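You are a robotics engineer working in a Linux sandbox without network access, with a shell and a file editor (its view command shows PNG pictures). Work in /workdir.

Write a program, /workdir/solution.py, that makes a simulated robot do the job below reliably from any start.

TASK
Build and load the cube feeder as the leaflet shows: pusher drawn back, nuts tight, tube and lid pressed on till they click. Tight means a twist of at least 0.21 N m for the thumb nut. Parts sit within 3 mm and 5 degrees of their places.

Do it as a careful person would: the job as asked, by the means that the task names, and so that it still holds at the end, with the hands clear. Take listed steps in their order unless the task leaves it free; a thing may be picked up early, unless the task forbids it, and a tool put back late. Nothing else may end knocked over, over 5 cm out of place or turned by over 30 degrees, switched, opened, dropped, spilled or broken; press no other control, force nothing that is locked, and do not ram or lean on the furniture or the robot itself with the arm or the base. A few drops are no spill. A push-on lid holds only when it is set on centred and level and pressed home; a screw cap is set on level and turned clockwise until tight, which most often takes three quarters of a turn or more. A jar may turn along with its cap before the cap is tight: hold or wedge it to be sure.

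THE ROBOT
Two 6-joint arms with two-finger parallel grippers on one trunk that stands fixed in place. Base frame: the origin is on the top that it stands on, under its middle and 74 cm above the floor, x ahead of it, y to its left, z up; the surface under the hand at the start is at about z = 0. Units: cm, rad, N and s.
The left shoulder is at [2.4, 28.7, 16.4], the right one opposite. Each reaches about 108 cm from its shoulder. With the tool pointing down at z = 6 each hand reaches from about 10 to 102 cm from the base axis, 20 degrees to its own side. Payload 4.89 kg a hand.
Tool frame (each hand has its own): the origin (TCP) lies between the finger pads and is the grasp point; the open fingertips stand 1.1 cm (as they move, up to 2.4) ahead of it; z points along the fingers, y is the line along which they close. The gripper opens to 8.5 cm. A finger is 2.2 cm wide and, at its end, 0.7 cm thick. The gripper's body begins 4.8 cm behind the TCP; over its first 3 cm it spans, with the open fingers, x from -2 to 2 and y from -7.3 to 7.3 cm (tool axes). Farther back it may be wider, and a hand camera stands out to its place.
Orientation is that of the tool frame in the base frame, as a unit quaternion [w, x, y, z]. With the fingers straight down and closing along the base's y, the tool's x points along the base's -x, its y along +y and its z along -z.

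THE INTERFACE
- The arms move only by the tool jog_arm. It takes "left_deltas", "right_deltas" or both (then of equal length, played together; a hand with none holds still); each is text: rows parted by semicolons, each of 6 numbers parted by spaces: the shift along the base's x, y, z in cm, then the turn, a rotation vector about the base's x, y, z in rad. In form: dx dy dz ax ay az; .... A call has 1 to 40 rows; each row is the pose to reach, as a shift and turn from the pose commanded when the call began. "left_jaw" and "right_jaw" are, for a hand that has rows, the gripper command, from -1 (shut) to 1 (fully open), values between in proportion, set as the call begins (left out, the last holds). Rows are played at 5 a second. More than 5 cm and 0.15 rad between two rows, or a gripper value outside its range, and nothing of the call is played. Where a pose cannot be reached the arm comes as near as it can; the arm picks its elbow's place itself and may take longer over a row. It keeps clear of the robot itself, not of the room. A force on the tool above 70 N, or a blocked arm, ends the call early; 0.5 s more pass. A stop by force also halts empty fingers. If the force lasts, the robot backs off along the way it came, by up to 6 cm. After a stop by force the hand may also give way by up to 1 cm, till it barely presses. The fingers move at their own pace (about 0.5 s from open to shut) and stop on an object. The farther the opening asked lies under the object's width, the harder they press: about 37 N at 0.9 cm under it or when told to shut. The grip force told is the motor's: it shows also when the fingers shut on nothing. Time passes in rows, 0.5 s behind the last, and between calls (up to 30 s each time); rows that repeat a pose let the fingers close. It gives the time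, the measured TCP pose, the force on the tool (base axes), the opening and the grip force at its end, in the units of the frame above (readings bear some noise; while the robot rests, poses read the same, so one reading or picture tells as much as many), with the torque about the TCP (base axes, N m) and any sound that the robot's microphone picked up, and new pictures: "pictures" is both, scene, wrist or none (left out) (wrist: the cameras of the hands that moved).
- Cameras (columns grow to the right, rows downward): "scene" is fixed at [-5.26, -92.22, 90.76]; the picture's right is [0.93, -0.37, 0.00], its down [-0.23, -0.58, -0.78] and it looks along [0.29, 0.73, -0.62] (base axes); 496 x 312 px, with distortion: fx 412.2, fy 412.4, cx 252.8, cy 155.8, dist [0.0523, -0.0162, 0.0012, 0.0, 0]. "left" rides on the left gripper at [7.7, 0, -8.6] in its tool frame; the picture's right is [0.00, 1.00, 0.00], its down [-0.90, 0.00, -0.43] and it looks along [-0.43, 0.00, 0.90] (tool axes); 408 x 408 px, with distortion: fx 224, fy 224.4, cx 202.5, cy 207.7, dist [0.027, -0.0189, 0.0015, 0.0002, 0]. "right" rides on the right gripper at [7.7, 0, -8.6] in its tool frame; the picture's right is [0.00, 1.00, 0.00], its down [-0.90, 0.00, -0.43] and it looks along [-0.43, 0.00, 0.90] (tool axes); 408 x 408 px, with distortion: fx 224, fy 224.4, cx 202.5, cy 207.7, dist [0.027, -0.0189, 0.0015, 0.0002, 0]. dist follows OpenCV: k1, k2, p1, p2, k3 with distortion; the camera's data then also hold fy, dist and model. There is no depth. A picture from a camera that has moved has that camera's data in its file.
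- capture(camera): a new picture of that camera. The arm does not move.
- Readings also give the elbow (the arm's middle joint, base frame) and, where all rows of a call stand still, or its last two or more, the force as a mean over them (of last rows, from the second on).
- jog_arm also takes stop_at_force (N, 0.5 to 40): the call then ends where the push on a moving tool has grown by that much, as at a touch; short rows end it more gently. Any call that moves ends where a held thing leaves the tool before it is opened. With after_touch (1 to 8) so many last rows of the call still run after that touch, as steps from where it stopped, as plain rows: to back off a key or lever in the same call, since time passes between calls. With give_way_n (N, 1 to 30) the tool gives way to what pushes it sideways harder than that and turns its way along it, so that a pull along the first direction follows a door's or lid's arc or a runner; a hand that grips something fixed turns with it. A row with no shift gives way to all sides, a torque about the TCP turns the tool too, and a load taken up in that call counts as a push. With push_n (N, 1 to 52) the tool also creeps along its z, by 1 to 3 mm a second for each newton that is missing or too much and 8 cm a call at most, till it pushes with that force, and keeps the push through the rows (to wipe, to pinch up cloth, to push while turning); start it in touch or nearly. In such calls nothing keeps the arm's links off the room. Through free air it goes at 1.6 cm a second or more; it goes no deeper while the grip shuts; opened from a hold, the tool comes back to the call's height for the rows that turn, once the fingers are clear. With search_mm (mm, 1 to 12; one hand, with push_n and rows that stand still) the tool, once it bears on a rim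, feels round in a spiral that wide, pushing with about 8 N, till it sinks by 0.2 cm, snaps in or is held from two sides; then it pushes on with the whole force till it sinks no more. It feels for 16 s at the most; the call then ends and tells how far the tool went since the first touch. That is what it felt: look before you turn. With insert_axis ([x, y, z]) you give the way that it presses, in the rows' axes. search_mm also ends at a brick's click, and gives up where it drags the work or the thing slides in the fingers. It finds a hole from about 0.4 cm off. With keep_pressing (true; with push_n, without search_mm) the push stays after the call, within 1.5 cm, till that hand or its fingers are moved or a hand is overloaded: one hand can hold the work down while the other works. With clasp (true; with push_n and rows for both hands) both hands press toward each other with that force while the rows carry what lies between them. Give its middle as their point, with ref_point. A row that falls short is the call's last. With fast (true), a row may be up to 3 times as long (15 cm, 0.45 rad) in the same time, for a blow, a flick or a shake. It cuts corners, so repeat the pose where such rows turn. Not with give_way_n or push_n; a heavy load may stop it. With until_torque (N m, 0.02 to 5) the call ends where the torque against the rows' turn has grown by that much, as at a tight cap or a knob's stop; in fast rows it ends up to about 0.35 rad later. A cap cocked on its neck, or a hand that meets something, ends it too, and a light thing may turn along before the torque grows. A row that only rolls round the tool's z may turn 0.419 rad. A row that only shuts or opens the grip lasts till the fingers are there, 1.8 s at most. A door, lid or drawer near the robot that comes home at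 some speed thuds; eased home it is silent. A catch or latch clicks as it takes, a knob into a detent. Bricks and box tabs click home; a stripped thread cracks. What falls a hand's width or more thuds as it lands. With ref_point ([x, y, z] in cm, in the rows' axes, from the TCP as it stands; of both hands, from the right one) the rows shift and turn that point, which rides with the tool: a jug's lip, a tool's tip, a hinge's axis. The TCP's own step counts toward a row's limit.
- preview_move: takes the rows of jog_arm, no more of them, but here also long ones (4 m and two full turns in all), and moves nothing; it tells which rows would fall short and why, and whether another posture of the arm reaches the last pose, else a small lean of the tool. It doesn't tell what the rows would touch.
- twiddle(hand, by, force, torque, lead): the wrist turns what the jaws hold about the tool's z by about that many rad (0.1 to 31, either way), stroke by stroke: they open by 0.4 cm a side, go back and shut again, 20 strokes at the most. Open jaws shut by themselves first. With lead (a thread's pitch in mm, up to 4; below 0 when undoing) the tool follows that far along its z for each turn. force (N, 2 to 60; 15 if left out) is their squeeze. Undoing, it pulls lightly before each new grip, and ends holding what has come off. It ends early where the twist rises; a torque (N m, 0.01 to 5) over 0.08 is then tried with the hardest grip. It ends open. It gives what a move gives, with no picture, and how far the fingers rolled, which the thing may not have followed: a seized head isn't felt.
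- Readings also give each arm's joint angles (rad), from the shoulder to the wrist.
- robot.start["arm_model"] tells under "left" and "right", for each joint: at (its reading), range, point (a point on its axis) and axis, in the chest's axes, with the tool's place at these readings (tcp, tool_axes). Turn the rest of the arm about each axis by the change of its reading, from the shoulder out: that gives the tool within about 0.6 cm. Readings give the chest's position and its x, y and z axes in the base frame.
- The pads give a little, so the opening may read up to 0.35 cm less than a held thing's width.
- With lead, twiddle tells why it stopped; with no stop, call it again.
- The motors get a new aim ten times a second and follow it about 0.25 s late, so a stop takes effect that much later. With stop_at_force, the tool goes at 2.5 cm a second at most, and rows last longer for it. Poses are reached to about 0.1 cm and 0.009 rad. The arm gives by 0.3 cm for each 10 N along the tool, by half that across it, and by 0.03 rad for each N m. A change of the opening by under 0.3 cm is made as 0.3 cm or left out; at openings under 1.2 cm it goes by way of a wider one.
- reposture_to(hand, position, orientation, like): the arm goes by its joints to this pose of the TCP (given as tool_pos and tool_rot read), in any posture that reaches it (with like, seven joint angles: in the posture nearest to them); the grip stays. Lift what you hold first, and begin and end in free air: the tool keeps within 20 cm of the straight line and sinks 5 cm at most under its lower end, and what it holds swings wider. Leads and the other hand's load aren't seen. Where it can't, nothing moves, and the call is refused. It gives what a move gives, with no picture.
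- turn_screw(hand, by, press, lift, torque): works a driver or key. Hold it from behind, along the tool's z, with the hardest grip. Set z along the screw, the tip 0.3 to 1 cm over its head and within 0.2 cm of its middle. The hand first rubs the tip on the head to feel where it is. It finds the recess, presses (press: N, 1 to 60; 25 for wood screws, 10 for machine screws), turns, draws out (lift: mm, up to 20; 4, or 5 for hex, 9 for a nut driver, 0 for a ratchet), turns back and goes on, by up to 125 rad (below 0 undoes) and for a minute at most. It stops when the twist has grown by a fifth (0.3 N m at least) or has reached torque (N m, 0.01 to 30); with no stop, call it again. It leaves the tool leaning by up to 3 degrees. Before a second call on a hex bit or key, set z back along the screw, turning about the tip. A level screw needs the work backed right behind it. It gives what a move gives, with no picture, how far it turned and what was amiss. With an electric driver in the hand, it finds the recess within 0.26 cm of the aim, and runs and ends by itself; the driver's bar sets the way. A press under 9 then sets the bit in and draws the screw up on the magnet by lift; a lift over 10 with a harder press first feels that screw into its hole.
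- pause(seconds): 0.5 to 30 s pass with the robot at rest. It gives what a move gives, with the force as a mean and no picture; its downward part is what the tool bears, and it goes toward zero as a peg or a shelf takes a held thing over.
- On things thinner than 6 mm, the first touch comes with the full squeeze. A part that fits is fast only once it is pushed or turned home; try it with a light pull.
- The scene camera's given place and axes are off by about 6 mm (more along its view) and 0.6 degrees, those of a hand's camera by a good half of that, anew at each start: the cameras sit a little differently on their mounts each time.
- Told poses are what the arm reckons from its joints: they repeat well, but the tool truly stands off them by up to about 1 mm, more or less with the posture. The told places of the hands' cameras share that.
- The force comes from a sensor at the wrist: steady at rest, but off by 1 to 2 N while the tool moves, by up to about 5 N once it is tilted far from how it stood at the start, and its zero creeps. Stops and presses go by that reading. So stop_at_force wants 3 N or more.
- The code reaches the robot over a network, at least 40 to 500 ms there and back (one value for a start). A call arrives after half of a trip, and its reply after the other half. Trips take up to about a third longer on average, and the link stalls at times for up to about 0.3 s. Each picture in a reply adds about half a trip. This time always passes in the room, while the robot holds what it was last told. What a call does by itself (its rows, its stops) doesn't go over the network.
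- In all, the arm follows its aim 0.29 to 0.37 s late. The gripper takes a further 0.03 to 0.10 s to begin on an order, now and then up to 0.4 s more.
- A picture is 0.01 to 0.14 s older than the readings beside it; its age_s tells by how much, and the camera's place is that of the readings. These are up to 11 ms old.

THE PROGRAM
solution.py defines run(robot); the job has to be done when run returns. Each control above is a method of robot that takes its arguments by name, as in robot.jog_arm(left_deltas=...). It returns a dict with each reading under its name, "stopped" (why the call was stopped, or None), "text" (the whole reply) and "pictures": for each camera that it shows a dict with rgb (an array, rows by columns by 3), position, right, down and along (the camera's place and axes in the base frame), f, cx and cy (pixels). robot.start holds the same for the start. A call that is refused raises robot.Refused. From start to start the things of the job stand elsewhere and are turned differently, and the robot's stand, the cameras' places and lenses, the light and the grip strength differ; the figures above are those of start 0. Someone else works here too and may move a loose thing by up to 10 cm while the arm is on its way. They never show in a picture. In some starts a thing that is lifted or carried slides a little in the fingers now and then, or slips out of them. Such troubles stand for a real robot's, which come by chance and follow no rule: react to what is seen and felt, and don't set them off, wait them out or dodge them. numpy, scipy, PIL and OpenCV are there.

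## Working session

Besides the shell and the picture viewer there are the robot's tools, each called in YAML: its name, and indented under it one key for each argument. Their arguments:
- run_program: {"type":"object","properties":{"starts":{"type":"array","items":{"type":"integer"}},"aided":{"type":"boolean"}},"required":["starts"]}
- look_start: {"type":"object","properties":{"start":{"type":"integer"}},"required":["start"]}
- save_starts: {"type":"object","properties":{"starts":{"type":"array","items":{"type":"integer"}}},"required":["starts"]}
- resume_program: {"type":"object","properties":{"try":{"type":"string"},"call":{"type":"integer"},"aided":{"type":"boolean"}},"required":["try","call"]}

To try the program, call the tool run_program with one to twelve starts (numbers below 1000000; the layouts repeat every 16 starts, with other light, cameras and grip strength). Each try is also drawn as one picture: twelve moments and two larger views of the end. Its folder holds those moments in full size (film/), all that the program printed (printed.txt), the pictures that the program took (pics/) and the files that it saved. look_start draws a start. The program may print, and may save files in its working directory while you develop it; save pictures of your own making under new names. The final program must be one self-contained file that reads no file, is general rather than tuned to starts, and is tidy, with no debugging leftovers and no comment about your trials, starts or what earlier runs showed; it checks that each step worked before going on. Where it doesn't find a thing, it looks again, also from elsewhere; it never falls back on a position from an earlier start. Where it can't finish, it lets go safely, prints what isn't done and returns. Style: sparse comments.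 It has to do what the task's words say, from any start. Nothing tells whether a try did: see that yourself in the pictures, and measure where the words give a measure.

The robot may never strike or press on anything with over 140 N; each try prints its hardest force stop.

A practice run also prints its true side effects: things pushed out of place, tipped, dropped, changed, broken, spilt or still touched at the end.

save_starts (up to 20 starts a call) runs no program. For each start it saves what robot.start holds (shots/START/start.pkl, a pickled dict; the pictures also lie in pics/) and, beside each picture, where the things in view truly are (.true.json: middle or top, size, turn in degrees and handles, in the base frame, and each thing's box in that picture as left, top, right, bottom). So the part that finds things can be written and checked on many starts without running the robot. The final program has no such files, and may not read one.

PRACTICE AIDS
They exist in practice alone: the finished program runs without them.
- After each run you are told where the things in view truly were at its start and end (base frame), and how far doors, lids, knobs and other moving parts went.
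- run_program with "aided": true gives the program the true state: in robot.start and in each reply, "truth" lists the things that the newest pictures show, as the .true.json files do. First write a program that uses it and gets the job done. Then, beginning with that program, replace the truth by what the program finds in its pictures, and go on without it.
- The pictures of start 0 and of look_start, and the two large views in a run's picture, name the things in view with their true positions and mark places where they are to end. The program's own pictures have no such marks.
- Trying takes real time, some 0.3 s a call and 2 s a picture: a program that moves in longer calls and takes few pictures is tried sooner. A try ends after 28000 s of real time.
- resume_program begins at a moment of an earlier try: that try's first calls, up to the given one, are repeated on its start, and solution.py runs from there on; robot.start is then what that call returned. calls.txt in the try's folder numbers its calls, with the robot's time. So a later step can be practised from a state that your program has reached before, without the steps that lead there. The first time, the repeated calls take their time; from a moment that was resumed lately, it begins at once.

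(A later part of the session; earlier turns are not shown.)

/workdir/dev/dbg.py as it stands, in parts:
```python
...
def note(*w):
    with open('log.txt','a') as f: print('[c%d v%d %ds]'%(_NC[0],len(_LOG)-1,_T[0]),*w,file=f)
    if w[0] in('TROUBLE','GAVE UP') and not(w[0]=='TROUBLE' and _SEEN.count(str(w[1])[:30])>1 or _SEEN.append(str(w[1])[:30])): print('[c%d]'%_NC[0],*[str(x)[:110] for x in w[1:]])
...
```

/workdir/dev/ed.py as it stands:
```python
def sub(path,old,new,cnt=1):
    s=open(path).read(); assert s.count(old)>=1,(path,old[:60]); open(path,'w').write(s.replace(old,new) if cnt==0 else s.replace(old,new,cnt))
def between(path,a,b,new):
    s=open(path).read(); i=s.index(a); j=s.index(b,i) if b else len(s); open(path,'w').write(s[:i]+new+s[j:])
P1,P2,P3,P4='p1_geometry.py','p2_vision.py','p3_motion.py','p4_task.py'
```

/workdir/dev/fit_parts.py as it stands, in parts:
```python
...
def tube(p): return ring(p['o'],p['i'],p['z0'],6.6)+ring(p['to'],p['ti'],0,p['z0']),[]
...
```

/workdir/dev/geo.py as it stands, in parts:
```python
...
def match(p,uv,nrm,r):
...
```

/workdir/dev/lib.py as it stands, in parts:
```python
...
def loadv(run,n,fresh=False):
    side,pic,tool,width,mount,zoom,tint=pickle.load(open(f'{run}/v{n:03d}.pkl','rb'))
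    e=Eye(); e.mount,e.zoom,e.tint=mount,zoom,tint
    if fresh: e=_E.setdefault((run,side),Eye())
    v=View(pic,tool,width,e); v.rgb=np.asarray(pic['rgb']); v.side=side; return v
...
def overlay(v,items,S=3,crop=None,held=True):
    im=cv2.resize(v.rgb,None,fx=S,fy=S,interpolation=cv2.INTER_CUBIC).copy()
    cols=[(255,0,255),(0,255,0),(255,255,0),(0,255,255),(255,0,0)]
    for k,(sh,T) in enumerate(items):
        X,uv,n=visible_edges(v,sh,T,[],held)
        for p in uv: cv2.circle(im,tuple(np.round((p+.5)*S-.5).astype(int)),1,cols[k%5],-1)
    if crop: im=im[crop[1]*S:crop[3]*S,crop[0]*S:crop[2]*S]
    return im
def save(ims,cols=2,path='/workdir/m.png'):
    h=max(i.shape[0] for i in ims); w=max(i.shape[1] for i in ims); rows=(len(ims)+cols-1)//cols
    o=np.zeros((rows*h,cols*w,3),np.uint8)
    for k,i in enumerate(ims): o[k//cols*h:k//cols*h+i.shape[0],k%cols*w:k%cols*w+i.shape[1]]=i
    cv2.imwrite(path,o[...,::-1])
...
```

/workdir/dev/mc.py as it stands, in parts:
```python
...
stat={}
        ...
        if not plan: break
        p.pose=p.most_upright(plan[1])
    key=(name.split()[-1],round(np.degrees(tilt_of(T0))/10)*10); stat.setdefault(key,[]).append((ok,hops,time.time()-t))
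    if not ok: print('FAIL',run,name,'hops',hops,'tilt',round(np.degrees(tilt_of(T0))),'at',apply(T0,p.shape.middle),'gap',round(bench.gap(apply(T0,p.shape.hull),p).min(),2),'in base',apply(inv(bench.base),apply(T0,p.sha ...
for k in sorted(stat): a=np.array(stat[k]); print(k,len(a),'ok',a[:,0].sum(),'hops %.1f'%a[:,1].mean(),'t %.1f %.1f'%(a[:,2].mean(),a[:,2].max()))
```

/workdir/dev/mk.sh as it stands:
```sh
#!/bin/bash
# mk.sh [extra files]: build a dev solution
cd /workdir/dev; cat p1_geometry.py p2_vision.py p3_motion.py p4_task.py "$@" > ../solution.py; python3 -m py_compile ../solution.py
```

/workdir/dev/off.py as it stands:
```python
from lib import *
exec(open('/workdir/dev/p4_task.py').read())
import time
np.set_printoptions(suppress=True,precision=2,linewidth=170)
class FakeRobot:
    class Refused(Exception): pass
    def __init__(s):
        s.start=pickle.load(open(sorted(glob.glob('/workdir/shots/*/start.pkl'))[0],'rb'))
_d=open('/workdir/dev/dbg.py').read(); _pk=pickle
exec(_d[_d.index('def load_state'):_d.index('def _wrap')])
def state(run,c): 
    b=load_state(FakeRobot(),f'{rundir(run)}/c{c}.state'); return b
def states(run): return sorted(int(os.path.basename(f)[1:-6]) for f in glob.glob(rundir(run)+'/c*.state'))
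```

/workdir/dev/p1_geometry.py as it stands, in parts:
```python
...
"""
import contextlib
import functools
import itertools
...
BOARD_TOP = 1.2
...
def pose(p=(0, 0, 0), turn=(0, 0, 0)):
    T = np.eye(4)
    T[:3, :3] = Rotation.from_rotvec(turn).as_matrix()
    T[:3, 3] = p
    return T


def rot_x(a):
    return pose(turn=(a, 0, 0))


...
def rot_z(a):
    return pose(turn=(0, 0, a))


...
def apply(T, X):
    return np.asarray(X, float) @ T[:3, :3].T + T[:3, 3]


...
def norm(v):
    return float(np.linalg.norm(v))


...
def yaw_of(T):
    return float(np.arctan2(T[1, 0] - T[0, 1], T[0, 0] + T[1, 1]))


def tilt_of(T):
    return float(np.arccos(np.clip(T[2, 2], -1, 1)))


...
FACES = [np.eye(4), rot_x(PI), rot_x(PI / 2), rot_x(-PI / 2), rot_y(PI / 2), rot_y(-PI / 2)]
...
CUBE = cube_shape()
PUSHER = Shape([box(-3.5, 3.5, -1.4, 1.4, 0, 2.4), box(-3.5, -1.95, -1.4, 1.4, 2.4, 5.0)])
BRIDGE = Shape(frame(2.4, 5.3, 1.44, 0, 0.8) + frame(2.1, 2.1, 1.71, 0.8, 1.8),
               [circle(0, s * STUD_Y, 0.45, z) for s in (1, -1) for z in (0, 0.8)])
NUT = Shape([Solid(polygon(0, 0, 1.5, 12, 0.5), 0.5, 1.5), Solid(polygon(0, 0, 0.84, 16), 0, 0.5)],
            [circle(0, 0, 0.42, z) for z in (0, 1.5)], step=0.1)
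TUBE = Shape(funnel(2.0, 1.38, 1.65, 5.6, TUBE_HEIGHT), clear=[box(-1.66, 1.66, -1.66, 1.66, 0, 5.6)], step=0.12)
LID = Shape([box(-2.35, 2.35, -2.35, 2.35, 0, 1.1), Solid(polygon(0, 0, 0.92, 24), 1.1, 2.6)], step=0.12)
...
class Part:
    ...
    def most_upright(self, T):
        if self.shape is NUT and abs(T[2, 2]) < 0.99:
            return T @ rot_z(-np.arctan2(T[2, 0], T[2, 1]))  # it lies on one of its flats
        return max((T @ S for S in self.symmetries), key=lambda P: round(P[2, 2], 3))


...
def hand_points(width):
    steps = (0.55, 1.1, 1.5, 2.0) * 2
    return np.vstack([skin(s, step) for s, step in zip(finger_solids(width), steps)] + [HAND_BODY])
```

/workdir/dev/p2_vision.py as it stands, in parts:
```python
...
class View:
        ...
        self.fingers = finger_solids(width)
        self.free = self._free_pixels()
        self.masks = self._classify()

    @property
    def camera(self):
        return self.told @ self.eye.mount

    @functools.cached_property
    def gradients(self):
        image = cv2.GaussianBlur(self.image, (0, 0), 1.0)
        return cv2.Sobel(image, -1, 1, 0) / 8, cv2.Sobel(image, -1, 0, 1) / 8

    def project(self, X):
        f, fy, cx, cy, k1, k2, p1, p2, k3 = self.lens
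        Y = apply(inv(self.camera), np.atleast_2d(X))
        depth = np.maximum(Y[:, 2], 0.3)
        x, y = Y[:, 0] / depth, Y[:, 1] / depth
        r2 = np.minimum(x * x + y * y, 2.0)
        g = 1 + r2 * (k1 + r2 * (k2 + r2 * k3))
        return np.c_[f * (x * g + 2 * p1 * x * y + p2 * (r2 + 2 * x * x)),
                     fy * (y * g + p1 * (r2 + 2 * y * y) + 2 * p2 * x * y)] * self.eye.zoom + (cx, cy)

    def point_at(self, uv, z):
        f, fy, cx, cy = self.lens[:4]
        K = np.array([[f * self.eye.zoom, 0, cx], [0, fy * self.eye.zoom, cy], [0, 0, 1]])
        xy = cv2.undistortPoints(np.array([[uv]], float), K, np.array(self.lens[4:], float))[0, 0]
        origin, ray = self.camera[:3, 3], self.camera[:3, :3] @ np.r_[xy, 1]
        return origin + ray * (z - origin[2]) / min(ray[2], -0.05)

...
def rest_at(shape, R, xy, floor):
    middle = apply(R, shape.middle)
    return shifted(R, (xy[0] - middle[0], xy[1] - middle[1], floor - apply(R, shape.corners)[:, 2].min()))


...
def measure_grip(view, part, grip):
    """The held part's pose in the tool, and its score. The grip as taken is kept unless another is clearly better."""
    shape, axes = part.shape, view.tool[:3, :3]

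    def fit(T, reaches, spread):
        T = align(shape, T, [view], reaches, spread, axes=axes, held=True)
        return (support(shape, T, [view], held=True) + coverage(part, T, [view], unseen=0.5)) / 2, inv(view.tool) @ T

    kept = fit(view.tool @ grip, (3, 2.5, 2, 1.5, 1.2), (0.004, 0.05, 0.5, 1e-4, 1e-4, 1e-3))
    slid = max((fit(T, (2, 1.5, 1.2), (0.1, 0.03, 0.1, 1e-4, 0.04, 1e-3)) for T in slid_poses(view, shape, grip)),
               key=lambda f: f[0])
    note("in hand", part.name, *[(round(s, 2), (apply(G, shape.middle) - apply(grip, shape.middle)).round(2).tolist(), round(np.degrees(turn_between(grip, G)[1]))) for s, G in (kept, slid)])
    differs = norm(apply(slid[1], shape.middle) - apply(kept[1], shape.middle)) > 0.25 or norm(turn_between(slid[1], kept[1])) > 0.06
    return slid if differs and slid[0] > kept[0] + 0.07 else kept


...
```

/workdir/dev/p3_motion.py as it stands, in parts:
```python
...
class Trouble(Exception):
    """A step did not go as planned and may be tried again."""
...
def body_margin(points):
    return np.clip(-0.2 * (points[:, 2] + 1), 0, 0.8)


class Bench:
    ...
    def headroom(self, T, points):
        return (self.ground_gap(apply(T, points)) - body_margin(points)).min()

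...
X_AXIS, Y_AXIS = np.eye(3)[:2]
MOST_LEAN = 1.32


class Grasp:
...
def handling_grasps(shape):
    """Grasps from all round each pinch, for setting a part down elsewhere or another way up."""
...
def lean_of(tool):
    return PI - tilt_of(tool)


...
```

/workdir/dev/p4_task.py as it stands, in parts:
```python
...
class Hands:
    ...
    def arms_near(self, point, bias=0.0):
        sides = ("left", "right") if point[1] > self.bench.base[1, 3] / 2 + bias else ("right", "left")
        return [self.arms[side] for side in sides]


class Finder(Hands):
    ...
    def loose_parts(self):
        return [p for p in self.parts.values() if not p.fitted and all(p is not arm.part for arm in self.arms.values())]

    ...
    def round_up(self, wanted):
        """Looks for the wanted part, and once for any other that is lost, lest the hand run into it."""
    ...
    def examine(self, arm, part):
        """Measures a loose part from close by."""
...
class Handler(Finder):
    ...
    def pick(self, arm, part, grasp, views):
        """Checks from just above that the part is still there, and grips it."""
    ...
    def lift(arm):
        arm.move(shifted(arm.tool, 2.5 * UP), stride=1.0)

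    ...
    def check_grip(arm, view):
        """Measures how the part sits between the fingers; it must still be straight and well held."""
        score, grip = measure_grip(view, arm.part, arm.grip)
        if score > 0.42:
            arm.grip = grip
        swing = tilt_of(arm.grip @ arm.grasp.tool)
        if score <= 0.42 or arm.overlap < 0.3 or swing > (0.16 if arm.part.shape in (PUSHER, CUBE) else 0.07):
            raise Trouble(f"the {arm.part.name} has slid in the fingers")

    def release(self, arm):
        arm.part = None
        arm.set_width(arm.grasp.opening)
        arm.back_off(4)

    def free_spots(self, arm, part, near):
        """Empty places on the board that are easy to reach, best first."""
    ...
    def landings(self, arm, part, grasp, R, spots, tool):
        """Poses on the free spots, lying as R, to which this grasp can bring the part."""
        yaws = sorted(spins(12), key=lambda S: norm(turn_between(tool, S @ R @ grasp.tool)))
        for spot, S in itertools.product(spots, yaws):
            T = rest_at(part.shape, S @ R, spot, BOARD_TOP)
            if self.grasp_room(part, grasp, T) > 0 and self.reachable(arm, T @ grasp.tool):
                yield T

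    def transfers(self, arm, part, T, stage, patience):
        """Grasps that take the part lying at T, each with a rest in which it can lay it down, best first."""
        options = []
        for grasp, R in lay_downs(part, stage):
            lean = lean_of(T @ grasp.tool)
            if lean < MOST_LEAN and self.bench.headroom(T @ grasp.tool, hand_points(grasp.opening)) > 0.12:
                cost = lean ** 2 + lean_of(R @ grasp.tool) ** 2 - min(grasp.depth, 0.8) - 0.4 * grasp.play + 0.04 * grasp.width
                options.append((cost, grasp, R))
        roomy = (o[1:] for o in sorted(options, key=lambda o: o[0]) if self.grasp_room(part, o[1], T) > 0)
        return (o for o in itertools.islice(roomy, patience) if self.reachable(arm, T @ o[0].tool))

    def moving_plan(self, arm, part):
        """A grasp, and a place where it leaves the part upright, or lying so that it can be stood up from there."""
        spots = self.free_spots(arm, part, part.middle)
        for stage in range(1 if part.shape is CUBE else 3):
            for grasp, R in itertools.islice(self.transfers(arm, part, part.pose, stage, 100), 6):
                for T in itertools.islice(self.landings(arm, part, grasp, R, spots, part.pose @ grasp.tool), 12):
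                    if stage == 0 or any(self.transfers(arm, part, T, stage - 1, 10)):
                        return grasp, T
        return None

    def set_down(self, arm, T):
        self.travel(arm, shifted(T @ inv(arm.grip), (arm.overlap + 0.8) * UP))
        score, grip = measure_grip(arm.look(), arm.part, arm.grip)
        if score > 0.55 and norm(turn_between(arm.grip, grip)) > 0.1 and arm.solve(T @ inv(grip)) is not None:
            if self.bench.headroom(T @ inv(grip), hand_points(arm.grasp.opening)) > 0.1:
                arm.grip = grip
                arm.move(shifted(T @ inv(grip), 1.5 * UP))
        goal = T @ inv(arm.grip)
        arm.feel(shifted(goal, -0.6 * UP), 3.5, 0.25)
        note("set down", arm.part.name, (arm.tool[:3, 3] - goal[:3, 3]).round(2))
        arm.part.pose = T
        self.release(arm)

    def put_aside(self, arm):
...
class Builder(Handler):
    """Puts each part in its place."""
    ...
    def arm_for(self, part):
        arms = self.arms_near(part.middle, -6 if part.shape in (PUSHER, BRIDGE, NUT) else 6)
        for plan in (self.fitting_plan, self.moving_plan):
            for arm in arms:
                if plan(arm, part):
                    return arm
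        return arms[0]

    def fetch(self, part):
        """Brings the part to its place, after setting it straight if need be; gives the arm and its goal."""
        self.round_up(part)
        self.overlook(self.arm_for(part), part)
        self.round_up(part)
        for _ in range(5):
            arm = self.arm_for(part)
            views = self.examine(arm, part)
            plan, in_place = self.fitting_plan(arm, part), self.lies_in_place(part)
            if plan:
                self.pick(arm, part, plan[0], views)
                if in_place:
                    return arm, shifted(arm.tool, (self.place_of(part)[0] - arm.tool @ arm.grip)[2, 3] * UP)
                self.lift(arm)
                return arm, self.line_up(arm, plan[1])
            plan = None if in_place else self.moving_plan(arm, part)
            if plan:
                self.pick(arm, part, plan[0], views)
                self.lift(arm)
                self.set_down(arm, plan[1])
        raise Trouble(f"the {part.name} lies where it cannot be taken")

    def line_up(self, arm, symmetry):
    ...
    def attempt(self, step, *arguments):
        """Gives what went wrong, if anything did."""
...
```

```bash
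cd /workdir/dev; python3 - <<'E'
from ed import *
between(P3,"@functools.cache\ndef lay_downs",None,'''@functools.cache
def lay_downs(part, stage):
    """For each way to lay the part down upright (stage 0), on a side (1) or upside down (2): the grasps that can."""
    upright = FACES[:1] + [rot_x(0.8)] * (part.shape is LID)  # the lid drops flat from a slant
    faces = (upright, FACES[4:] if part.shape is BRIDGE else FACES[2:], FACES[1:2])[stage]
    rests = {tuple((F @ S)[2, :3].round(2)): rest_at(part.shape, F @ S, (0, 0), 0) for F in faces for S in part.symmetries}
    pairs = []
    for R, grasp in itertools.product(rests.values(), handling_grasps(part.shape)):
        tool, points = R @ grasp.tool, hand_points(grasp.opening)
        if lean_of(tool) < MOST_LEAN and (apply(tool, points)[:, 2] - body_margin(points)).min() > 0.13:
            hold = min(grasp.depth, 0.8) + 0.4 * grasp.play - 0.04 * grasp.width
            pairs.append((lean_of(tool) ** 2 + 0.5 * apply(R, part.shape.middle)[2] - hold, grasp, R))
    return pairs
''')
sub(P3,'"""For each way to lay the part down upright (stage 0), on a side (1) or upside down (2): the grasps that can."""','"""Cost, grasp and rest for each way to lay the part down: upright (stage 0), on a side (1) or upside down (2)."""')
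sub(P4,'''        for grasp, R in lay_downs(part, stage):
            lean = lean_of(T @ grasp.tool)
            if lean < MOST_LEAN and self.bench.headroom(T @ grasp.tool, hand_points(grasp.opening)) > 0.12:
                cost = lean ** 2 + lean_of(R @ grasp.tool) ** 2 - min(grasp.depth, 0.8) - 0.4 * grasp.play + 0.04 * grasp.width
                options.append((cost, grasp, R))
''','''        for cost, grasp, R in lay_downs(part, stage):
            lean = lean_of(T @ grasp.tool)
            if lean < MOST_LEAN and self.bench.headroom(T @ grasp.tool, hand_points(grasp.opening)) > 0.12:
                options.append((cost + lean ** 2, grasp, R))
''')
E
export OMP_NUM_THREADS=1; (timeout 560 python3 mc.py 3 200 > /tmp/a.txt &  timeout 560 python3 mc.py 2 130 lid bridge > /tmp/b.txt; wait); cat /tmp/a.txt /tmp/b.txt
```

```text
FAIL 021_start6 lid hops 4 tilt 180 at [19.14 -6.71  2.5 ] gap 2.64 in base [-14.37  -6.52]
FAIL 021_start9 bridge hops 0 tilt 90 at [41.16  6.64  6.5 ] gap 2.19 in base [-11.55   4.15]
FAIL 021_start2 lid hops 4 tilt 90 at [ 32.79 -14.09   3.55] gap 2.34 in base [-0.2  -9.39]
FAIL 021_start13 bridge hops 0 tilt 180 at [26.5   4.77  2.09] gap 3.0 in base [-20.57  -9.48]
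FAIL 021_start9 bridge hops 0 tilt 180 at [36.26  9.68  2.1 ] gap 2.58 in base [-14.58  -0.75]
FAIL 021_start13 lid hops 4 tilt 132 at [ 48.14 -29.25   2.82] gap 2.91 in base [13.6  11.93]
FAIL 021_start13 second nut hops 0 tilt 57 at [ 43.65 -19.25   2.55] gap 0.53 in base [3.57 7.51]
FAIL 021_start9 bridge hops 0 tilt 163 at [35.76  6.26  2.68] gap 0.25 in base [-11.16  -1.24]
FAIL 021_start14 bridge hops 0 tilt 163 at [25.09 21.01  2.68] gap 3.0 in base [23.95 -8.63]
FAIL 021_start13 bridge hops 0 tilt 180 at [27.08 11.57  2.09] gap 3.0 in base [-27.36  -8.85]
FAIL 021_start14 bridge hops 0 tilt 163 at [31.24 20.15  2.68] gap 3.0 in base [ 18.63 -11.83]
FAIL 021_start13 lid hops 4 tilt 132 at [ 44.79 -34.98   2.82] gap 3.0 in base [19.31  8.55]
FAIL 021_start12 lid hops 4 tilt 90 at [ 44.13 -27.59   3.55] gap 3.0 in base [-17.7   18.92]
FAIL 021_start12 lid hops 4 tilt 180 at [ 43.55 -17.73   2.5 ] gap 3.0 in base [-11.68  11.09]
FAIL 021_start9 lid hops 4 tilt 180 at [24.96 -5.33  2.5 ] gap 3.0 in base [  0.45 -12.02]
FAIL 021_start6 bridge hops 0 tilt 180 at [27.41 21.82  2.1 ] gap 3.0 in base [-3.7 21.2]
FAIL 021_start12 lid hops 4 tilt 90 at [ 36.47 -23.99   3.55] gap 3.0 in base [-9.34 20.25]
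FAIL 021_start14 bridge hops 0 tilt 180 at [20.55 16.88  2.1 ] gap 3.0 in base [24.88 -2.56]
FAIL 021_start14 lid hops 4 tilt 132 at [ 32.1  -18.32   2.82] gap 3.0 in base [-6.27 17.51]
FAIL 021_start12 lid hops 4 tilt 132 at [ 36.69 -23.5    2.82] gap 3.0 in base [-9.25 19.72]
FAIL 021_start14 lid hops 4 tilt 180 at [ 29.77 -19.83   2.5 ] gap 3.0 in base [-5.4  20.15]
FAIL 021_start14 bridge hops 0 tilt 163 at [30.88 16.98  2.68] gap 3.0 in base [16.92 -9.14]
FAIL 021_start13 lid hops 4 tilt 90 at [ 40.75 -38.38   3.55] gap 3.0 in base [22.68  4.48]
FAIL 021_start12 lid hops 4 tilt 180 at [ 38.4  -13.07   2.5 ] gap 1.51 in base [-4.8  10.14]
FAIL 021_start13 bridge hops 0 tilt 180 at [28.99  3.44  2.09] gap 1.46 in base [-19.22  -6.99]
FAIL 021_start2 first nut hops 4 tilt 180 at [ 34.49 -14.75   1.95] gap 3.0 in base [  1.02 -10.73]
FAIL 021_start9 bridge hops 0 tilt 163 at [31.11 10.41  2.68] gap 3.0 in base [-15.31  -5.9 ]
FAIL 021_start2 red cube hops 0 tilt 29 at [ 39.58 -23.67   2.83] gap 0.17 in base [  1.61 -20.99]
FAIL 021_start13 lid hops 4 tilt 132 at [ 47.94 -34.75   2.82] gap 2.11 in base [19.1 11.7]
FAIL 021_start9 lid hops 4 tilt 132 at [ 21.47 -15.09   2.71] gap 3.0 in base [ 10.22 -15.49]
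('bridge', 0) 7 ok 7.0 hops 0.0 t 0.1 0.1
('bridge', 90) 9 ok 8.0 hops 1.0 t 0.9 6.5
('bridge', 160) 5 ok 0.0 hops 0.0 t 2.6 3.4
('bridge', 180) 6 ok 0.0 hops 0.0 t 2.3 3.1
('cube', 0) 35 ok 35.0 hops 0.1 t 0.1 0.5
('cube', 30) 34 ok 33.0 hops 1.0 t 0.4 0.6
('lid', 0) 4 ok 4.0 hops 0.0 t 0.1 0.1
('lid', 90) 4 ok 0.0 hops 4.0 t 1.4 1.4
('lid', 130) 6 ok 0.0 hops 4.0 t 1.5 1.8
('lid', 180) 5 ok 0.0 hops 4.0 t 1.7 2.6
('nut', 0) 6 ok 6.0 hops 0.0 t 0.2 0.2
('nut', 30) 8 ok 8.0 hops 1.0 t 0.5 1.0
('nut', 60) 8 ok 7.0 hops 0.9 t 0.8 2.3
('nut', 90) 5 ok 5.0 hops 1.8 t 1.4 2.7
('nut', 130) 9 ok 9.0 hops 2.0 t 1.7 2.2
('nut', 180) 6 ok 5.0 hops 2.5 t 3.4 10.3
('pusher', 0) 4 ok 4.0 hops 0.0 t 0.0 0.0
('pusher', 90) 18 ok 18.0 hops 1.1 t 0.4 1.2
('pusher', 150) 3 ok 3.0 hops 2.0 t 0.9 1.2
('tube', 0) 11 ok 11.0 hops 0.0 t 0.1 0.1
('tube', 90) 4 ok 4.0 hops 1.2 t 0.4 0.9
('tube', 180) 3 ok 3.0 hops 2.0 t 0.7 1.1
FAIL 021_start13 bridge hops 0 tilt 163 at [30.6   1.26  2.68] gap 2.17 in base [-17.03  -5.4 ]
FAIL 021_start6 lid hops 4 tilt 180 at [ 22.69 -11.42   2.5 ] gap 3.0 in base [-11.23 -11.52]
FAIL 021_start9 lid hops 4 tilt 132 at [26.37 -2.04  2.82] gap 1.71 in base [ -2.84 -10.62]
FAIL 021_start12 bridge hops 0 tilt 163 at [39.1  18.93  2.68] gap 3.0 in base [ 12.62 -16.71]
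FAIL 021_start14 lid hops 4 tilt 90 at [22.82 -6.97  3.55] gap 3.0 in base [ 8.09 14.53]
FAIL 021_start6 lid hops 4 tilt 180 at [ 26.72 -12.3    2.5 ] gap 3.0 in base [ -7.29 -12.74]
FAIL 021_start9 bridge hops 0 tilt 163 at [40.17  7.96  2.68] gap 0.86 in base [-12.87   3.16]
FAIL 021_start6 bridge hops 0 tilt 163 at [31.   19.99  2.68] gap 3.0 in base [-0.28 19.07]
FAIL 021_start9 lid hops 4 tilt 90 at [ 26.92 -10.24   3.55] gap 3.0 in base [  5.35 -10.06]
FAIL 021_start9 lid hops 4 tilt 90 at [17.1  -9.99  2.35] gap 3.0 in base [  5.12 -19.87]
FAIL 021_start12 bridge hops 0 tilt 180 at [25.83 17.89  2.1 ] gap 3.0 in base [23.02 -8.39]
FAIL 021_start6 bridge hops 0 tilt 163 at [27.76 18.14  2.68] gap 3.0 in base [-3.67 17.5 ]
FAIL 021_start9 bridge hops 0 tilt 163 at [40.41  8.42  2.68] gap 0.19 in base [-13.33   3.41]
FAIL 021_start6 lid hops 4 tilt 90 at [28.52 -8.73  3.55] gap 2.33 in base [-5.19 -9.34]
FAIL 021_start12 bridge hops 0 tilt 180 at [28.59 19.21  2.1 ] gap 3.0 in base [ 21.47 -11.03]
FAIL 021_start13 lid hops 4 tilt 90 at [ 46.29 -35.94   3.55] gap 3.0 in base [20.27 10.04]
FAIL 021_start9 lid hops 4 tilt 132 at [ 34.44 -17.18   2.82] gap 1.62 in base [12.29 -2.52]
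FAIL 021_start2 bridge hops 0 tilt 180 at [23.33 26.24  1.06] gap 3.0 in base [ 9.3  30.93]
FAIL 021_start6 lid hops 4 tilt 180 at [28.27  9.65  2.5 ] gap 0.5 in base [-3.88  9.  ]
FAIL 021_start9 lid hops 4 tilt 180 at [ 24.11 -14.49   2.5 ] gap 3.0 in base [  9.61 -12.85]
FAIL 021_start14 lid hops 4 tilt 180 at [ 25.45 -25.02   2.5 ] gap 3.0 in base [-5.32 26.9 ]
FAIL 021_start2 bridge hops 0 tilt 180 at [28.41 14.55  2.1 ] gap 2.23 in base [ 8.64 18.2 ]
FAIL 021_start9 lid hops 4 tilt 180 at [ 27.82 -11.87   2.5 ] gap 0.49 in base [ 6.98 -9.15]
FAIL 021_start14 bridge hops 0 tilt 163 at [30.72 13.81  2.68] gap 2.32 in base [15.04 -6.58]
FAIL 021_start2 bridge hops 0 tilt 163 at [27.14 16.36  2.68] gap 1.44 in base [ 8.3  20.39]
FAIL 021_start2 bridge hops 0 tilt 180 at [28.5  16.13  2.1 ] gap 0.64 in base [ 9.42 19.58]
FAIL 021_start9 lid hops 4 tilt 90 at [ 18.65 -12.49   2.35] gap 3.0 in base [  7.62 -18.32]
FAIL 021_start2 lid hops 4 tilt 132 at [ 33.97 -17.34   2.82] gap 3.0 in base [ -0.59 -12.82]
FAIL 021_start12 bridge hops 0 tilt 163 at [30.77 12.16  2.68] gap 1.85 in base [15.71 -6.43]
FAIL 021_start2 bridge hops 0 tilt 163 at [29.26  8.43  2.68] gap 1.0 in base [ 6.68 12.35]
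FAIL 021_start2 lid hops 4 tilt 132 at [ 20.65 -17.44   1.62] gap 1.43 in base [-12.56  -6.97]
FAIL 021_start6 bridge hops 0 tilt 180 at [25.27 20.66  2.1 ] gap 3.0 in base [-5.93 20.22]
FAIL 021_start6 lid hops 4 tilt 180 at [19.51 -2.87  2.5 ] gap 2.39 in base [-13.67  -2.73]
FAIL 021_start2 bridge hops 0 tilt 163 at [28.28 18.87  2.68] gap 3.0 in base [10.45 22.14]
FAIL 021_start6 bridge hops 0 tilt 180 at [24.67 21.28  2.1 ] gap 3.0 in base [-6.48 20.89]
FAIL 021_start13 lid hops 4 tilt 90 at [ 49.74 -26.8    3.55] gap 1.36 in base [11.16 13.55]
FAIL 021_start14 bridge hops 0 tilt 163 at [41.13 15.41  2.68] gap 2.87 in base [  7.96 -14.38]
FAIL 021_start12 bridge hops 0 tilt 163 at [29.48 12.25  2.68] gap 0.64 in base [16.82 -5.78]
FAIL 021_start6 bridge hops 0 tilt 163 at [24.11 19.66  2.68] gap 3.0 in base [-7.17 19.33]
FAIL 021_start14 lid hops 4 tilt 180 at [ 30.46 -11.42   2.5 ] gap 3.0 in base [-0.65 13.18]
FAIL 021_start13 bridge hops 0 tilt 180 at [32.03 13.37  2.09] gap 3.0 in base [-29.14  -3.89]
FAIL 021_start13 bridge hops 0 tilt 163 at [19.72 14.82  2.66] gap 3.0 in base [-30.66 -16.18]
FAIL 021_start9 lid hops 4 tilt 180 at [ 28.56 -15.65   2.5 ] gap 0.67 in base [10.76 -8.4 ]
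FAIL 021_start6 bridge hops 0 tilt 180 at [25.09 14.96  2.1 ] gap 3.0 in base [-6.59 14.56]
FAIL 021_start12 lid hops 4 tilt 180 at [ 30.58 -11.46   2.5 ] gap 3.0 in base [ 2.58 13.2 ]
FAIL 021_start14 lid hops 4 tilt 90 at [ 31.58 -10.32   3.55] gap 3.0 in base [-0.82 11.62]
FAIL 021_start13 lid hops 4 tilt 180 at [ 42.77 -25.76   2.5 ] gap 0.49 in base [10.07  6.59]
FAIL 021_start9 lid hops 4 tilt 180 at [24.85 -9.87  2.5 ] gap 3.0 in base [  4.99 -12.12]
FAIL 021_start14 lid hops 4 tilt 180 at [21.55 -7.63  2.5 ] gap 3.0 in base [ 8.66 15.85]
FAIL 021_start9 bridge hops 0 tilt 180 at [31.83 12.42  2.1 ] gap 3.0 in base [-17.31  -5.18]
FAIL 021_start6 lid hops 4 tilt 90 at [ 25.22 -14.26   3.55] gap 3.0 in base [ -8.95 -14.56]
FAIL 021_start14 bridge hops 0 tilt 163 at [23.85 12.52  2.68] gap 1.72 in base [19.57 -1.25]
FAIL 021_start12 bridge hops 0 tilt 180 at [37.   28.64  2.1 ] gap 3.0 in base [ 19.83 -23.56]
FAIL 021_start2 lid hops 4 tilt 180 at [ 20.64 -20.66   1.3 ] gap 3.0 in base [-14.01  -9.85]
FAIL 021_start14 lid hops 4 tilt 180 at [24.12 -8.75  2.5 ] gap 3.0 in base [ 5.96 15.1 ]
FAIL 021_start6 lid hops 4 tilt 90 at [ 21.64 -14.46   3.55] gap 3.0 in base [-12.53 -14.46]
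FAIL 021_start14 bridge hops 0 tilt 180 at [37.01 20.73  2.1 ] gap 3.0 in base [ 14.52 -15.92]
FAIL 021_start2 bridge hops 0 tilt 180 at [26.22 18.45  2.1 ] gap 3.0 in base [ 8.41 22.67]
FAIL 021_start9 lid hops 4 tilt 132 at [ 24.47 -13.1    2.82] gap 3.0 in base [  8.22 -12.5 ]
FAIL 021_start14 lid hops 4 tilt 180 at [ 28.56 -26.16   2.5 ] gap 3.0 in base [-8.45 25.83]
FAIL 021_start9 lid hops 4 tilt 90 at [26.51 -5.68  3.55] gap 3.0 in base [  0.79 -10.47]
FAIL 021_start13 bridge hops 0 tilt 180 at [35.19 -2.29  2.1 ] gap 0.33 in base [-13.46  -0.83]
FAIL 021_start14 lid hops 4 tilt 132 at [ 31.42 -21.87   2.82] gap 3.0 in base [-7.97 20.69]
FAIL 021_start6 bridge hops 0 tilt 180 at [32.63 21.41  2.1 ] gap 3.0 in base [ 1.46 20.35]
FAIL 021_start14 bridge hops 0 tilt 163 at [28.26 22.28  2.68] gap 3.0 in base [ 22.29 -11.61]
FAIL 021_start6 lid hops 4 tilt 180 at [31.21 -7.35  2.5 ] gap 0.49 in base [-2.39 -8.19]
FAIL 021_start12 lid hops 4 tilt 90 at [ 31.04 -27.01   3.55] gap 3.0 in base [-6.55 25.8 ]
('bridge', 0) 10 ok 10.0 hops 0.0 t 0.0 0.1
('bridge', 90) 37 ok 37.0 hops 1.5 t 0.5 4.1
('bridge', 160) 17 ok 0.0 hops 0.0 t 2.3 2.8
('bridge', 180) 15 ok 0.0 hops 0.0 t 2.2 3.1
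('lid', 0) 15 ok 15.0 hops 0.1 t 0.1 0.4
('lid', 90) 13 ok 1.0 hops 3.8 t 1.3 1.5
('lid', 130) 6 ok 0.0 hops 4.0 t 1.5 1.7
('lid', 180) 17 ok 0.0 hops 4.0 t 1.5 2.2
```

```bash
cd /workdir/dev; python3 - <<'E'
from ed import *
sub(P3,'''    upright = FACES[:1] + [rot_x(0.8)] * (part.shape is LID)  # the lid drops flat from a slant
    faces = (upright, FACES[4:] if part.shape is BRIDGE else FACES[2:], FACES[1:2])[stage]
''','''    faces = (FACES[:1] + SLANTS.get(part.shape, []), FACES[2:], FACES[1:2])[stage]
''')
sub(P3,"MOST_LEAN = 1.32\n","MOST_LEAN = 1.32\nSLANTS = {LID: [rot_x(0.8)], BRIDGE: [rot_x(1.35)]}  # let go like this, they settle upright\n")
sub('mc.py',"        p.pose=p.most_upright(plan[1])\n","        p.pose=p.most_upright(plan[1])\n        if p.shape in SLANTS and 0.5<tilt_of(p.pose)<1.4: p.pose=rest_at(p.shape,rot_z(yaw_of(p.pose)),p.middle,BOARD_TOP)\n")
sub('mc.py',"for k in sorted(stat): a=np.array(stat[k]); print(k,len(a),'ok',a[:,0].sum(),'hops %.1f'%a[:,1].mean(),'t %.1f %.1f'%(a[:,2].mean(),a[:,2].max()))","print('; '.join('%s%d %d/%d h%.1f t%.0f'%(*k,a[:,0].sum(),len(a),a[:,1].mean(),a[:,2].max()) for k,a in ((k,np.array(stat[k])) for k in sorted(stat))))")
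E
export OMP_NUM_THREADS=1; (timeout 560 python3 mc.py 4 250 > /tmp/a.txt &  timeout 560 python3 mc.py 2 130 lid bridge > /tmp/b.txt; wait); tail -n 9 /tmp/a.txt /tmp/b.txt
```

```text
==> /tmp/a.txt <==
FAIL 021_start12 first nut hops 0 tilt 57 at [44.07  3.73  2.55] gap 0.22 in base [-0.03 -6.94]
FAIL 021_start12 green cube hops 0 tilt 29 at [44.53  5.19  2.83] gap 1.11 in base [ 0.41 -8.41]
FAIL 021_start12 green cube hops 0 tilt 29 at [38.67  7.88  2.83] gap 0.26 in base [ 6.77 -7.34]
FAIL 021_start2 pusher hops 4 tilt 154 at [43.01 12.92  4.97] gap 2.0 in base [20.99 10.24]
bridge0 3/3 h0.0 t0; bridge90 11/11 h1.0 t0; bridge160 5/5 h1.2 t3; bridge180 5/5 h1.2 t1; cube0 43/43 h0.1 t1; cube30 41/43 h1.0 t1; lid0 8/8 h0.1 t0; lid90 8/8 h1.1 t1; lid130 9/9 h1.6 t2; lid180 12/12 h2.0 t1; nut0 6/6 h0.0 t0; nut30 8/8 h1.0 t1; nut60 10/11 h1.0 t2; nut90 10/10 h2.0 t3; nut130 8/8 h2.1 t3; nut180 10/10 h2.1 t2; pusher0 4/4 h0.0 t0; pusher90 10/10 h1.3 t1; pusher150 7/8 h2.2 t5; tube0 10/10 h0.0 t0; tube90 9/9 h1.2 t1; tube180 9/9 h2.0 t1

==> /tmp/b.txt <==
bridge0 10/10 h0.0 t0; bridge90 37/37 h1.0 t1; bridge160 17/17 h1.2 t4; bridge180 15/15 h1.0 t0; lid0 15/15 h0.1 t1; lid90 13/13 h1.0 t0; lid130 6/6 h1.2 t1; lid180 17/17 h2.1 t2
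```

```bash
cd /workdir/dev; python3 - <<'E'
from ed import *
sub(P4,'''            for grasp, R in itertools.islice(self.transfers(arm, part, part.pose, stage, 100), 6):
                for T in itertools.islice(self.landings(arm, part, grasp, R, spots, part.pose @ grasp.tool), 12):
                    if stage == 0 or any(self.transfers(arm, part, T, stage - 1, 10)):
                        return grasp, T
        return None
''','''            tries = collections.Counter()
            for grasp, R in self.transfers(arm, part, part.pose, stage, 80):
                tries[id(R)] += 1
                if tries[id(R)] <= 3 and tries.total() < 30:
                    for T in itertools.islice(self.landings(arm, part, grasp, R, spots, part.pose @ grasp.tool), 12):
                        if stage == 0 or any(self.transfers(arm, part, T, stage - 1, 10)):
                            return grasp, T
        return None

    def relocate(self, arm, part, views):
        plan = self.moving_plan(arm, part)
        if plan:
            self.pick(arm, part, plan[0], views)
            self.lift(arm)
            self.set_down(arm, plan[1])
        return bool(plan)
''')
sub(P1,"import contextlib\n","import collections\nimport contextlib\n")
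sub(P4,'''            plan = None if in_place else self.moving_plan(arm, part)
            if plan:
                self.pick(arm, part, plan[0], views)
                self.lift(arm)
                self.set_down(arm, plan[1])
        raise Trouble(f"the {part.name} lies where it cannot be taken")
''','''            if (in_place or not self.relocate(arm, part, views)) and self.arm_for(part) is arm and not self.make_room(part):
                break
        raise Trouble(f"the {part.name} lies where it cannot be taken")

    def make_room(self, part):
        """Moves the part's nearest loose neighbour away."""
        others = [p for p in self.loose_parts() if p is not part and p.pose is not None]
        other = min(others, key=lambda p: norm(p.middle - part.middle), default=None)
        if other is None or norm(other.middle - part.middle) > other.shape.radius + part.shape.radius + 3:
            return False
        arm = self.arm_for(other)
        return self.relocate(arm, other, self.examine(arm, other))
''')
sub(P4,'''        arm.part.pose = T
        self.release(arm)
''','''        if arm.tool[2, 3] > goal[2, 3] + 0.7:
            self.bench.bad_spots.append(apply(T, arm.part.shape.middle))
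        arm.part.pose = T
        self.release(arm)
''')
E
python3 --version
cat > t10.py <<'E'
from off import *
import re
ims=[]
for run in sorted(glob.glob('/workdir/runs/021_*')):
    S=states(run)
    for l in open(run+'/log.txt'):
        m=re.match(r'\[c(\d+) v(\d+) .*in hand tube(.*)',l)
        if m:
            c=max(s for s in S if s<int(m[1])); b=state(run,c); arm=b.busy
            if arm.part is None: continue
            v=loadv(run,int(m[2])); print(run[-7:],m[2],'old',m[3][:70],'\n     ',end='')
            s,G=measure_grip(v,arm.part,arm.grip)
            if (run[-2:],m[2]) in(('14','59'),('14','73'),('12','58'),('12','62')): ims.append(overlay(v,[(TUBE,v.tool@arm.grip)],3,(100,150,300,330)))
save(ims)
E
python3 t10.py
```

```text
Python 3.13.15
start12 46 old  (0.47, [-0.0, 0.12, -0.06], 0) (0.57, [-0.76, -0.04, 0.89], -6) 
     in hand tube (0.62, [-0.0, 0.12, -0.07], 0) (0.81, [-0.32, 0.12, 0.06], -6)
start12 50 old  (0.62, [-0.0, 0.1, -0.09], 0) (0.59, [-0.47, -0.06, 0.73], 1) 
     in hand tube (0.79, [-0.0, 0.1, -0.1], 0) (0.81, [-0.03, 0.1, -0.07], 0)
start12 54 old  (0.66, [-0.0, 0.11, -0.02], 0) (0.6, [-0.49, -0.06, 0.78], 0) 
     in hand tube (0.8, [-0.0, 0.11, -0.03], 0) (0.8, [-0.03, 0.1, -0.01], 0)
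start12 58 old  (0.31, [0.0, 0.09, -0.01], 0) (0.58, [-0.83, -0.06, 0.79], 0) 
     in hand tube (0.37, [0.0, 0.09, 0.0], 0) (0.8, [-0.27, 0.09, -0.07], 0)
start12 62 old  (0.68, [0.0, 0.08, -0.05], 0) (0.62, [-0.4, -0.08, 0.7], 1) 
     in hand tube (0.85, [0.0, 0.08, -0.06], 0) (0.85, [0.03, 0.08, -0.08], 0)
start14 51 old  (0.59, [0.0, -0.01, 0.06], 0) (0.69, [0.12, -0.01, -0.08], 0) 
     in hand tube (0.78, [0.0, -0.0, 0.05], 0) (0.9, [0.11, -0.0, -0.08], 0)
start14 55 old  (0.68, [0.0, 0.0, -0.05], 0) (0.68, [0.03, 0.0, -0.09], 0) 
     in hand tube (0.88, [0.0, 0.01, -0.06], 0) (0.89, [0.02, 0.01, -0.09], 0)
start14 59 old  (0.32, [0.0, 0.03, -0.03], 0) (0.6, [-0.73, -0.11, 0.7], 1) 
     in hand tube (0.38, [0.0, 0.03, -0.02], 0) (0.88, [-0.22, 0.04, -0.14], 0)
start14 60 old  (0.04, [0.0, -0.03, 0.14], 0) (0.59, [1.23, 0.0, 0.16], 42) 
     in hand tube (0.03, [-0.0, 0.05, 0.19], 0) (0.59, [1.22, 0.0, 0.17], 42)
start14 65 old  (0.47, [-0.0, 0.03, -0.15], 0) (0.58, [-0.52, 0.03, -0.03], -11) 
     in hand tube (0.54, [-0.0, 0.05, -0.2], 0) (0.74, [-0.53, 0.04, -0.02], -11)
start14 69 old  (0.53, [0.0, 0.02, -0.03], 0) (0.64, [-0.04, 0.02, -0.07], -3) 
     in hand tube (0.67, [-0.0, 0.02, -0.04], 0) (0.86, [-0.25, 0.02, 0.06], -5)
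start14 73 old  (0.33, [0.0, 0.03, 0.03], 0) (0.57, [-0.58, -0.1, 0.69], 1) 
     in hand tube (0.47, [0.0, 0.05, -0.05], 0) (0.83, [-0.16, 0.05, -0.11], 0)
start14 74 old  (-0.02, [0.0, 0.09, -0.08], 0) (0.75, [1.17, -0.0, -0.47], 45) 
     in hand tube (0.08, [-0.0, -0.04, 0.12], 0) (0.76, [1.17, -0.01, -0.47], 45)
start14 81 old  (0.67, [-0.0, 0.05, -0.13], 0) (0.67, [0.07, 0.05, -0.17], 1) 
     in hand tube (0.87, [-0.0, 0.05, -0.13], 0) (0.88, [-0.03, 0.05, -0.1], 0)
start14 85 old  (0.65, [0.0, 0.04, 0.01], 0) (0.66, [0.11, 0.04, -0.1], 1) 
     in hand tube (0.82, [0.0, 0.04, 0.0], 0) (0.84, [0.07, 0.04, -0.07], 0)
_start6 54 old  (0.69, [0.0, 0.05, -0.06], 0) (0.68, [0.05, 0.05, -0.1], 0) 
     in hand tube (0.85, [0.0, 0.05, -0.07], 0) (0.85, [0.06, 0.05, -0.12], 0)
_start9 60 old  (0.68, [0.0, -0.02, -0.1], 0) (0.69, [0.06, -0.02, -0.16], 0) 
     in hand tube (0.85, [0.0, -0.02, -0.1], 0) (0.85, [0.02, -0.02, -0.13], 0)
_start9 64 old  (0.69, [0.0, -0.05, -0.06], 0) (0.69, [0.03, -0.04, -0.09], 0) 
     in hand tube (0.82, [0.0, -0.05, -0.07], 0) (0.82, [0.02, -0.05, -0.08], 0)
```

View /workdir/m.png

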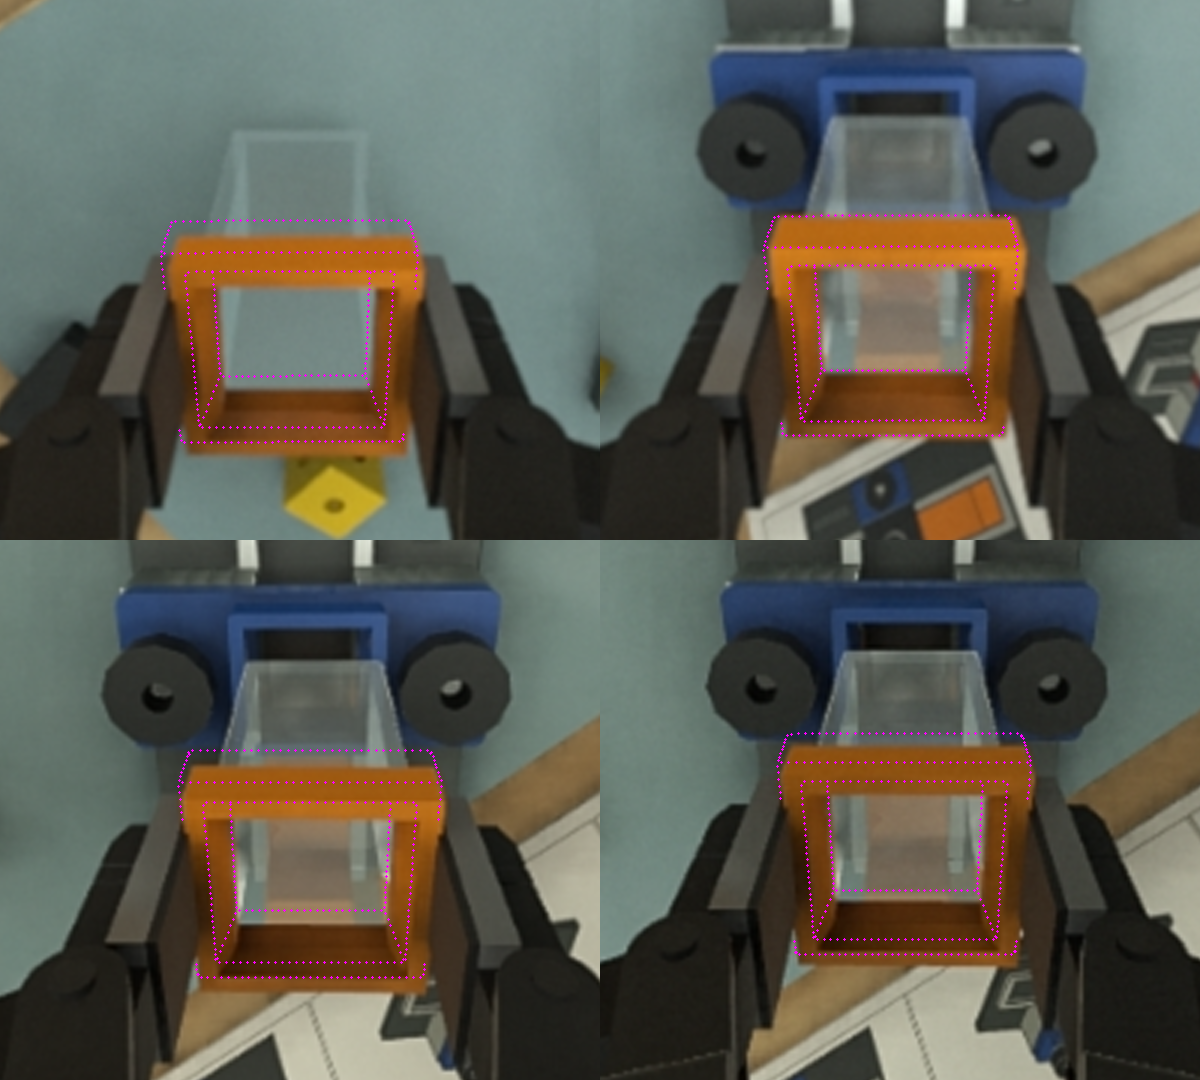

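```bash
cd /workdir/dev; python3 - <<'E'
from ed import *
sub(P2,"return slid if differs and slid[0] > kept[0] + 0.07 else kept","return slid if slid[0] > kept[0] + (0.07 if differs else 0.2) else kept")
sub(P4,'''        swing = tilt_of(arm.grip @ arm.grasp.tool)
        if score <= 0.42 or arm.overlap < 0.3 or swing > (0.16 if arm.part.shape in (PUSHER, CUBE) else 0.07):
''','''        swing = tilt_of(arm.grip @ arm.grasp.tool) / (0.16 if arm.part.shape in (PUSHER, CUBE) else 0.07)
        off_centre = arm.part.shape in (TUBE, LID, NUT) and abs(apply(arm.grip, arm.part.shape.middle)[0]) > 0.4
        if score <= 0.42 or arm.overlap < 0.3 or swing > 1 or off_centre:
''')
E
cat > x1.py <<'E'

def _flip(b,name,stage):
    part=b.parts[name]; b.round_up(part)
    for arm in b.arms_near(part.middle):
        spots=b.free_spots(arm,part,part.middle)
        def plan():
            for grasp,R in itertools.islice(b.transfers(arm,part,part.pose,stage,80),10):
                if part.shape is BRIDGE and abs(R[2,1])>.9: continue
                for T in b.landings(arm,part,grasp,R,spots,part.pose@grasp.tool): return grasp,T
        if plan():
            views=b.examine(arm,part); p=plan()
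            b.pick(arm,part,p[0],views); b.lift(arm); b.set_down(arm,p[1]); b.examine(arm,part); return
    note('no flip',name,stage)
_ts=Builder.take_stock
def _take(self):
    _ts(self)
    odd=self.bench.base[0,3]>30.5
    note('FLIPS',odd)
    for name,stage in ((('first nut',1),('first nut',2),('second nut',1),('lid',1),('lid',2)) if odd else (('pusher',1),('tube',1),('bridge',1),('second nut',1),('second nut',2))):
        self.attempt(_flip,self,name,stage)
    note('FLIPS done')
Builder.take_stock=_take
E
./mk.sh dbg.py x1.py; grep -h "calibrated left" ../runs/021_start{6,9,12,14}/log.txt | cut -c1-160
```

```text
[c31 v13 62s] calibrated left [0.79 0.74 0.81 0.79 0.8 ] [-0.134 -0.098 -0.438] [0.16 0.1  0.17] 1.0003 [32.9   1.01  1.2 ] [-0.04  0.09  4.87]
[c31 v13 64s] calibrated left [0.82 0.76 0.74 0.73 0.74] [0.405 0.019 0.007] [-0.15  0.15 -0.19] 1.0004 [36.98 -4.9   1.2 ] [ -0.07   0.15 -90.1 ]
[c31 v13 60s] calibrated left [0.82 0.7  0.76 0.71 0.75] [-0.154 -0.109  0.178] [-0.3   0.15  0.14] 1.0002 [40.14 -1.99  1.2 ] [  0.02  -0.02 145.77]
[c31 v13 60s] calibrated left [0.81 0.76 0.78 0.71 0.71] [0.062 0.369 0.415] [-0.06 -0.18  0.09] 1.0002 [38.26 -0.77  1.2 ] [  0.04  -0.13 140.97]
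```

```bash
cd /workdir/dev; sed -i 's/odd=self.bench.base\[0,3\]>30.5/odd=self.bench.base[0,3]>37.5/' x1.py; ./mk.sh dbg.py x1.py
```

```text
(no output)
```

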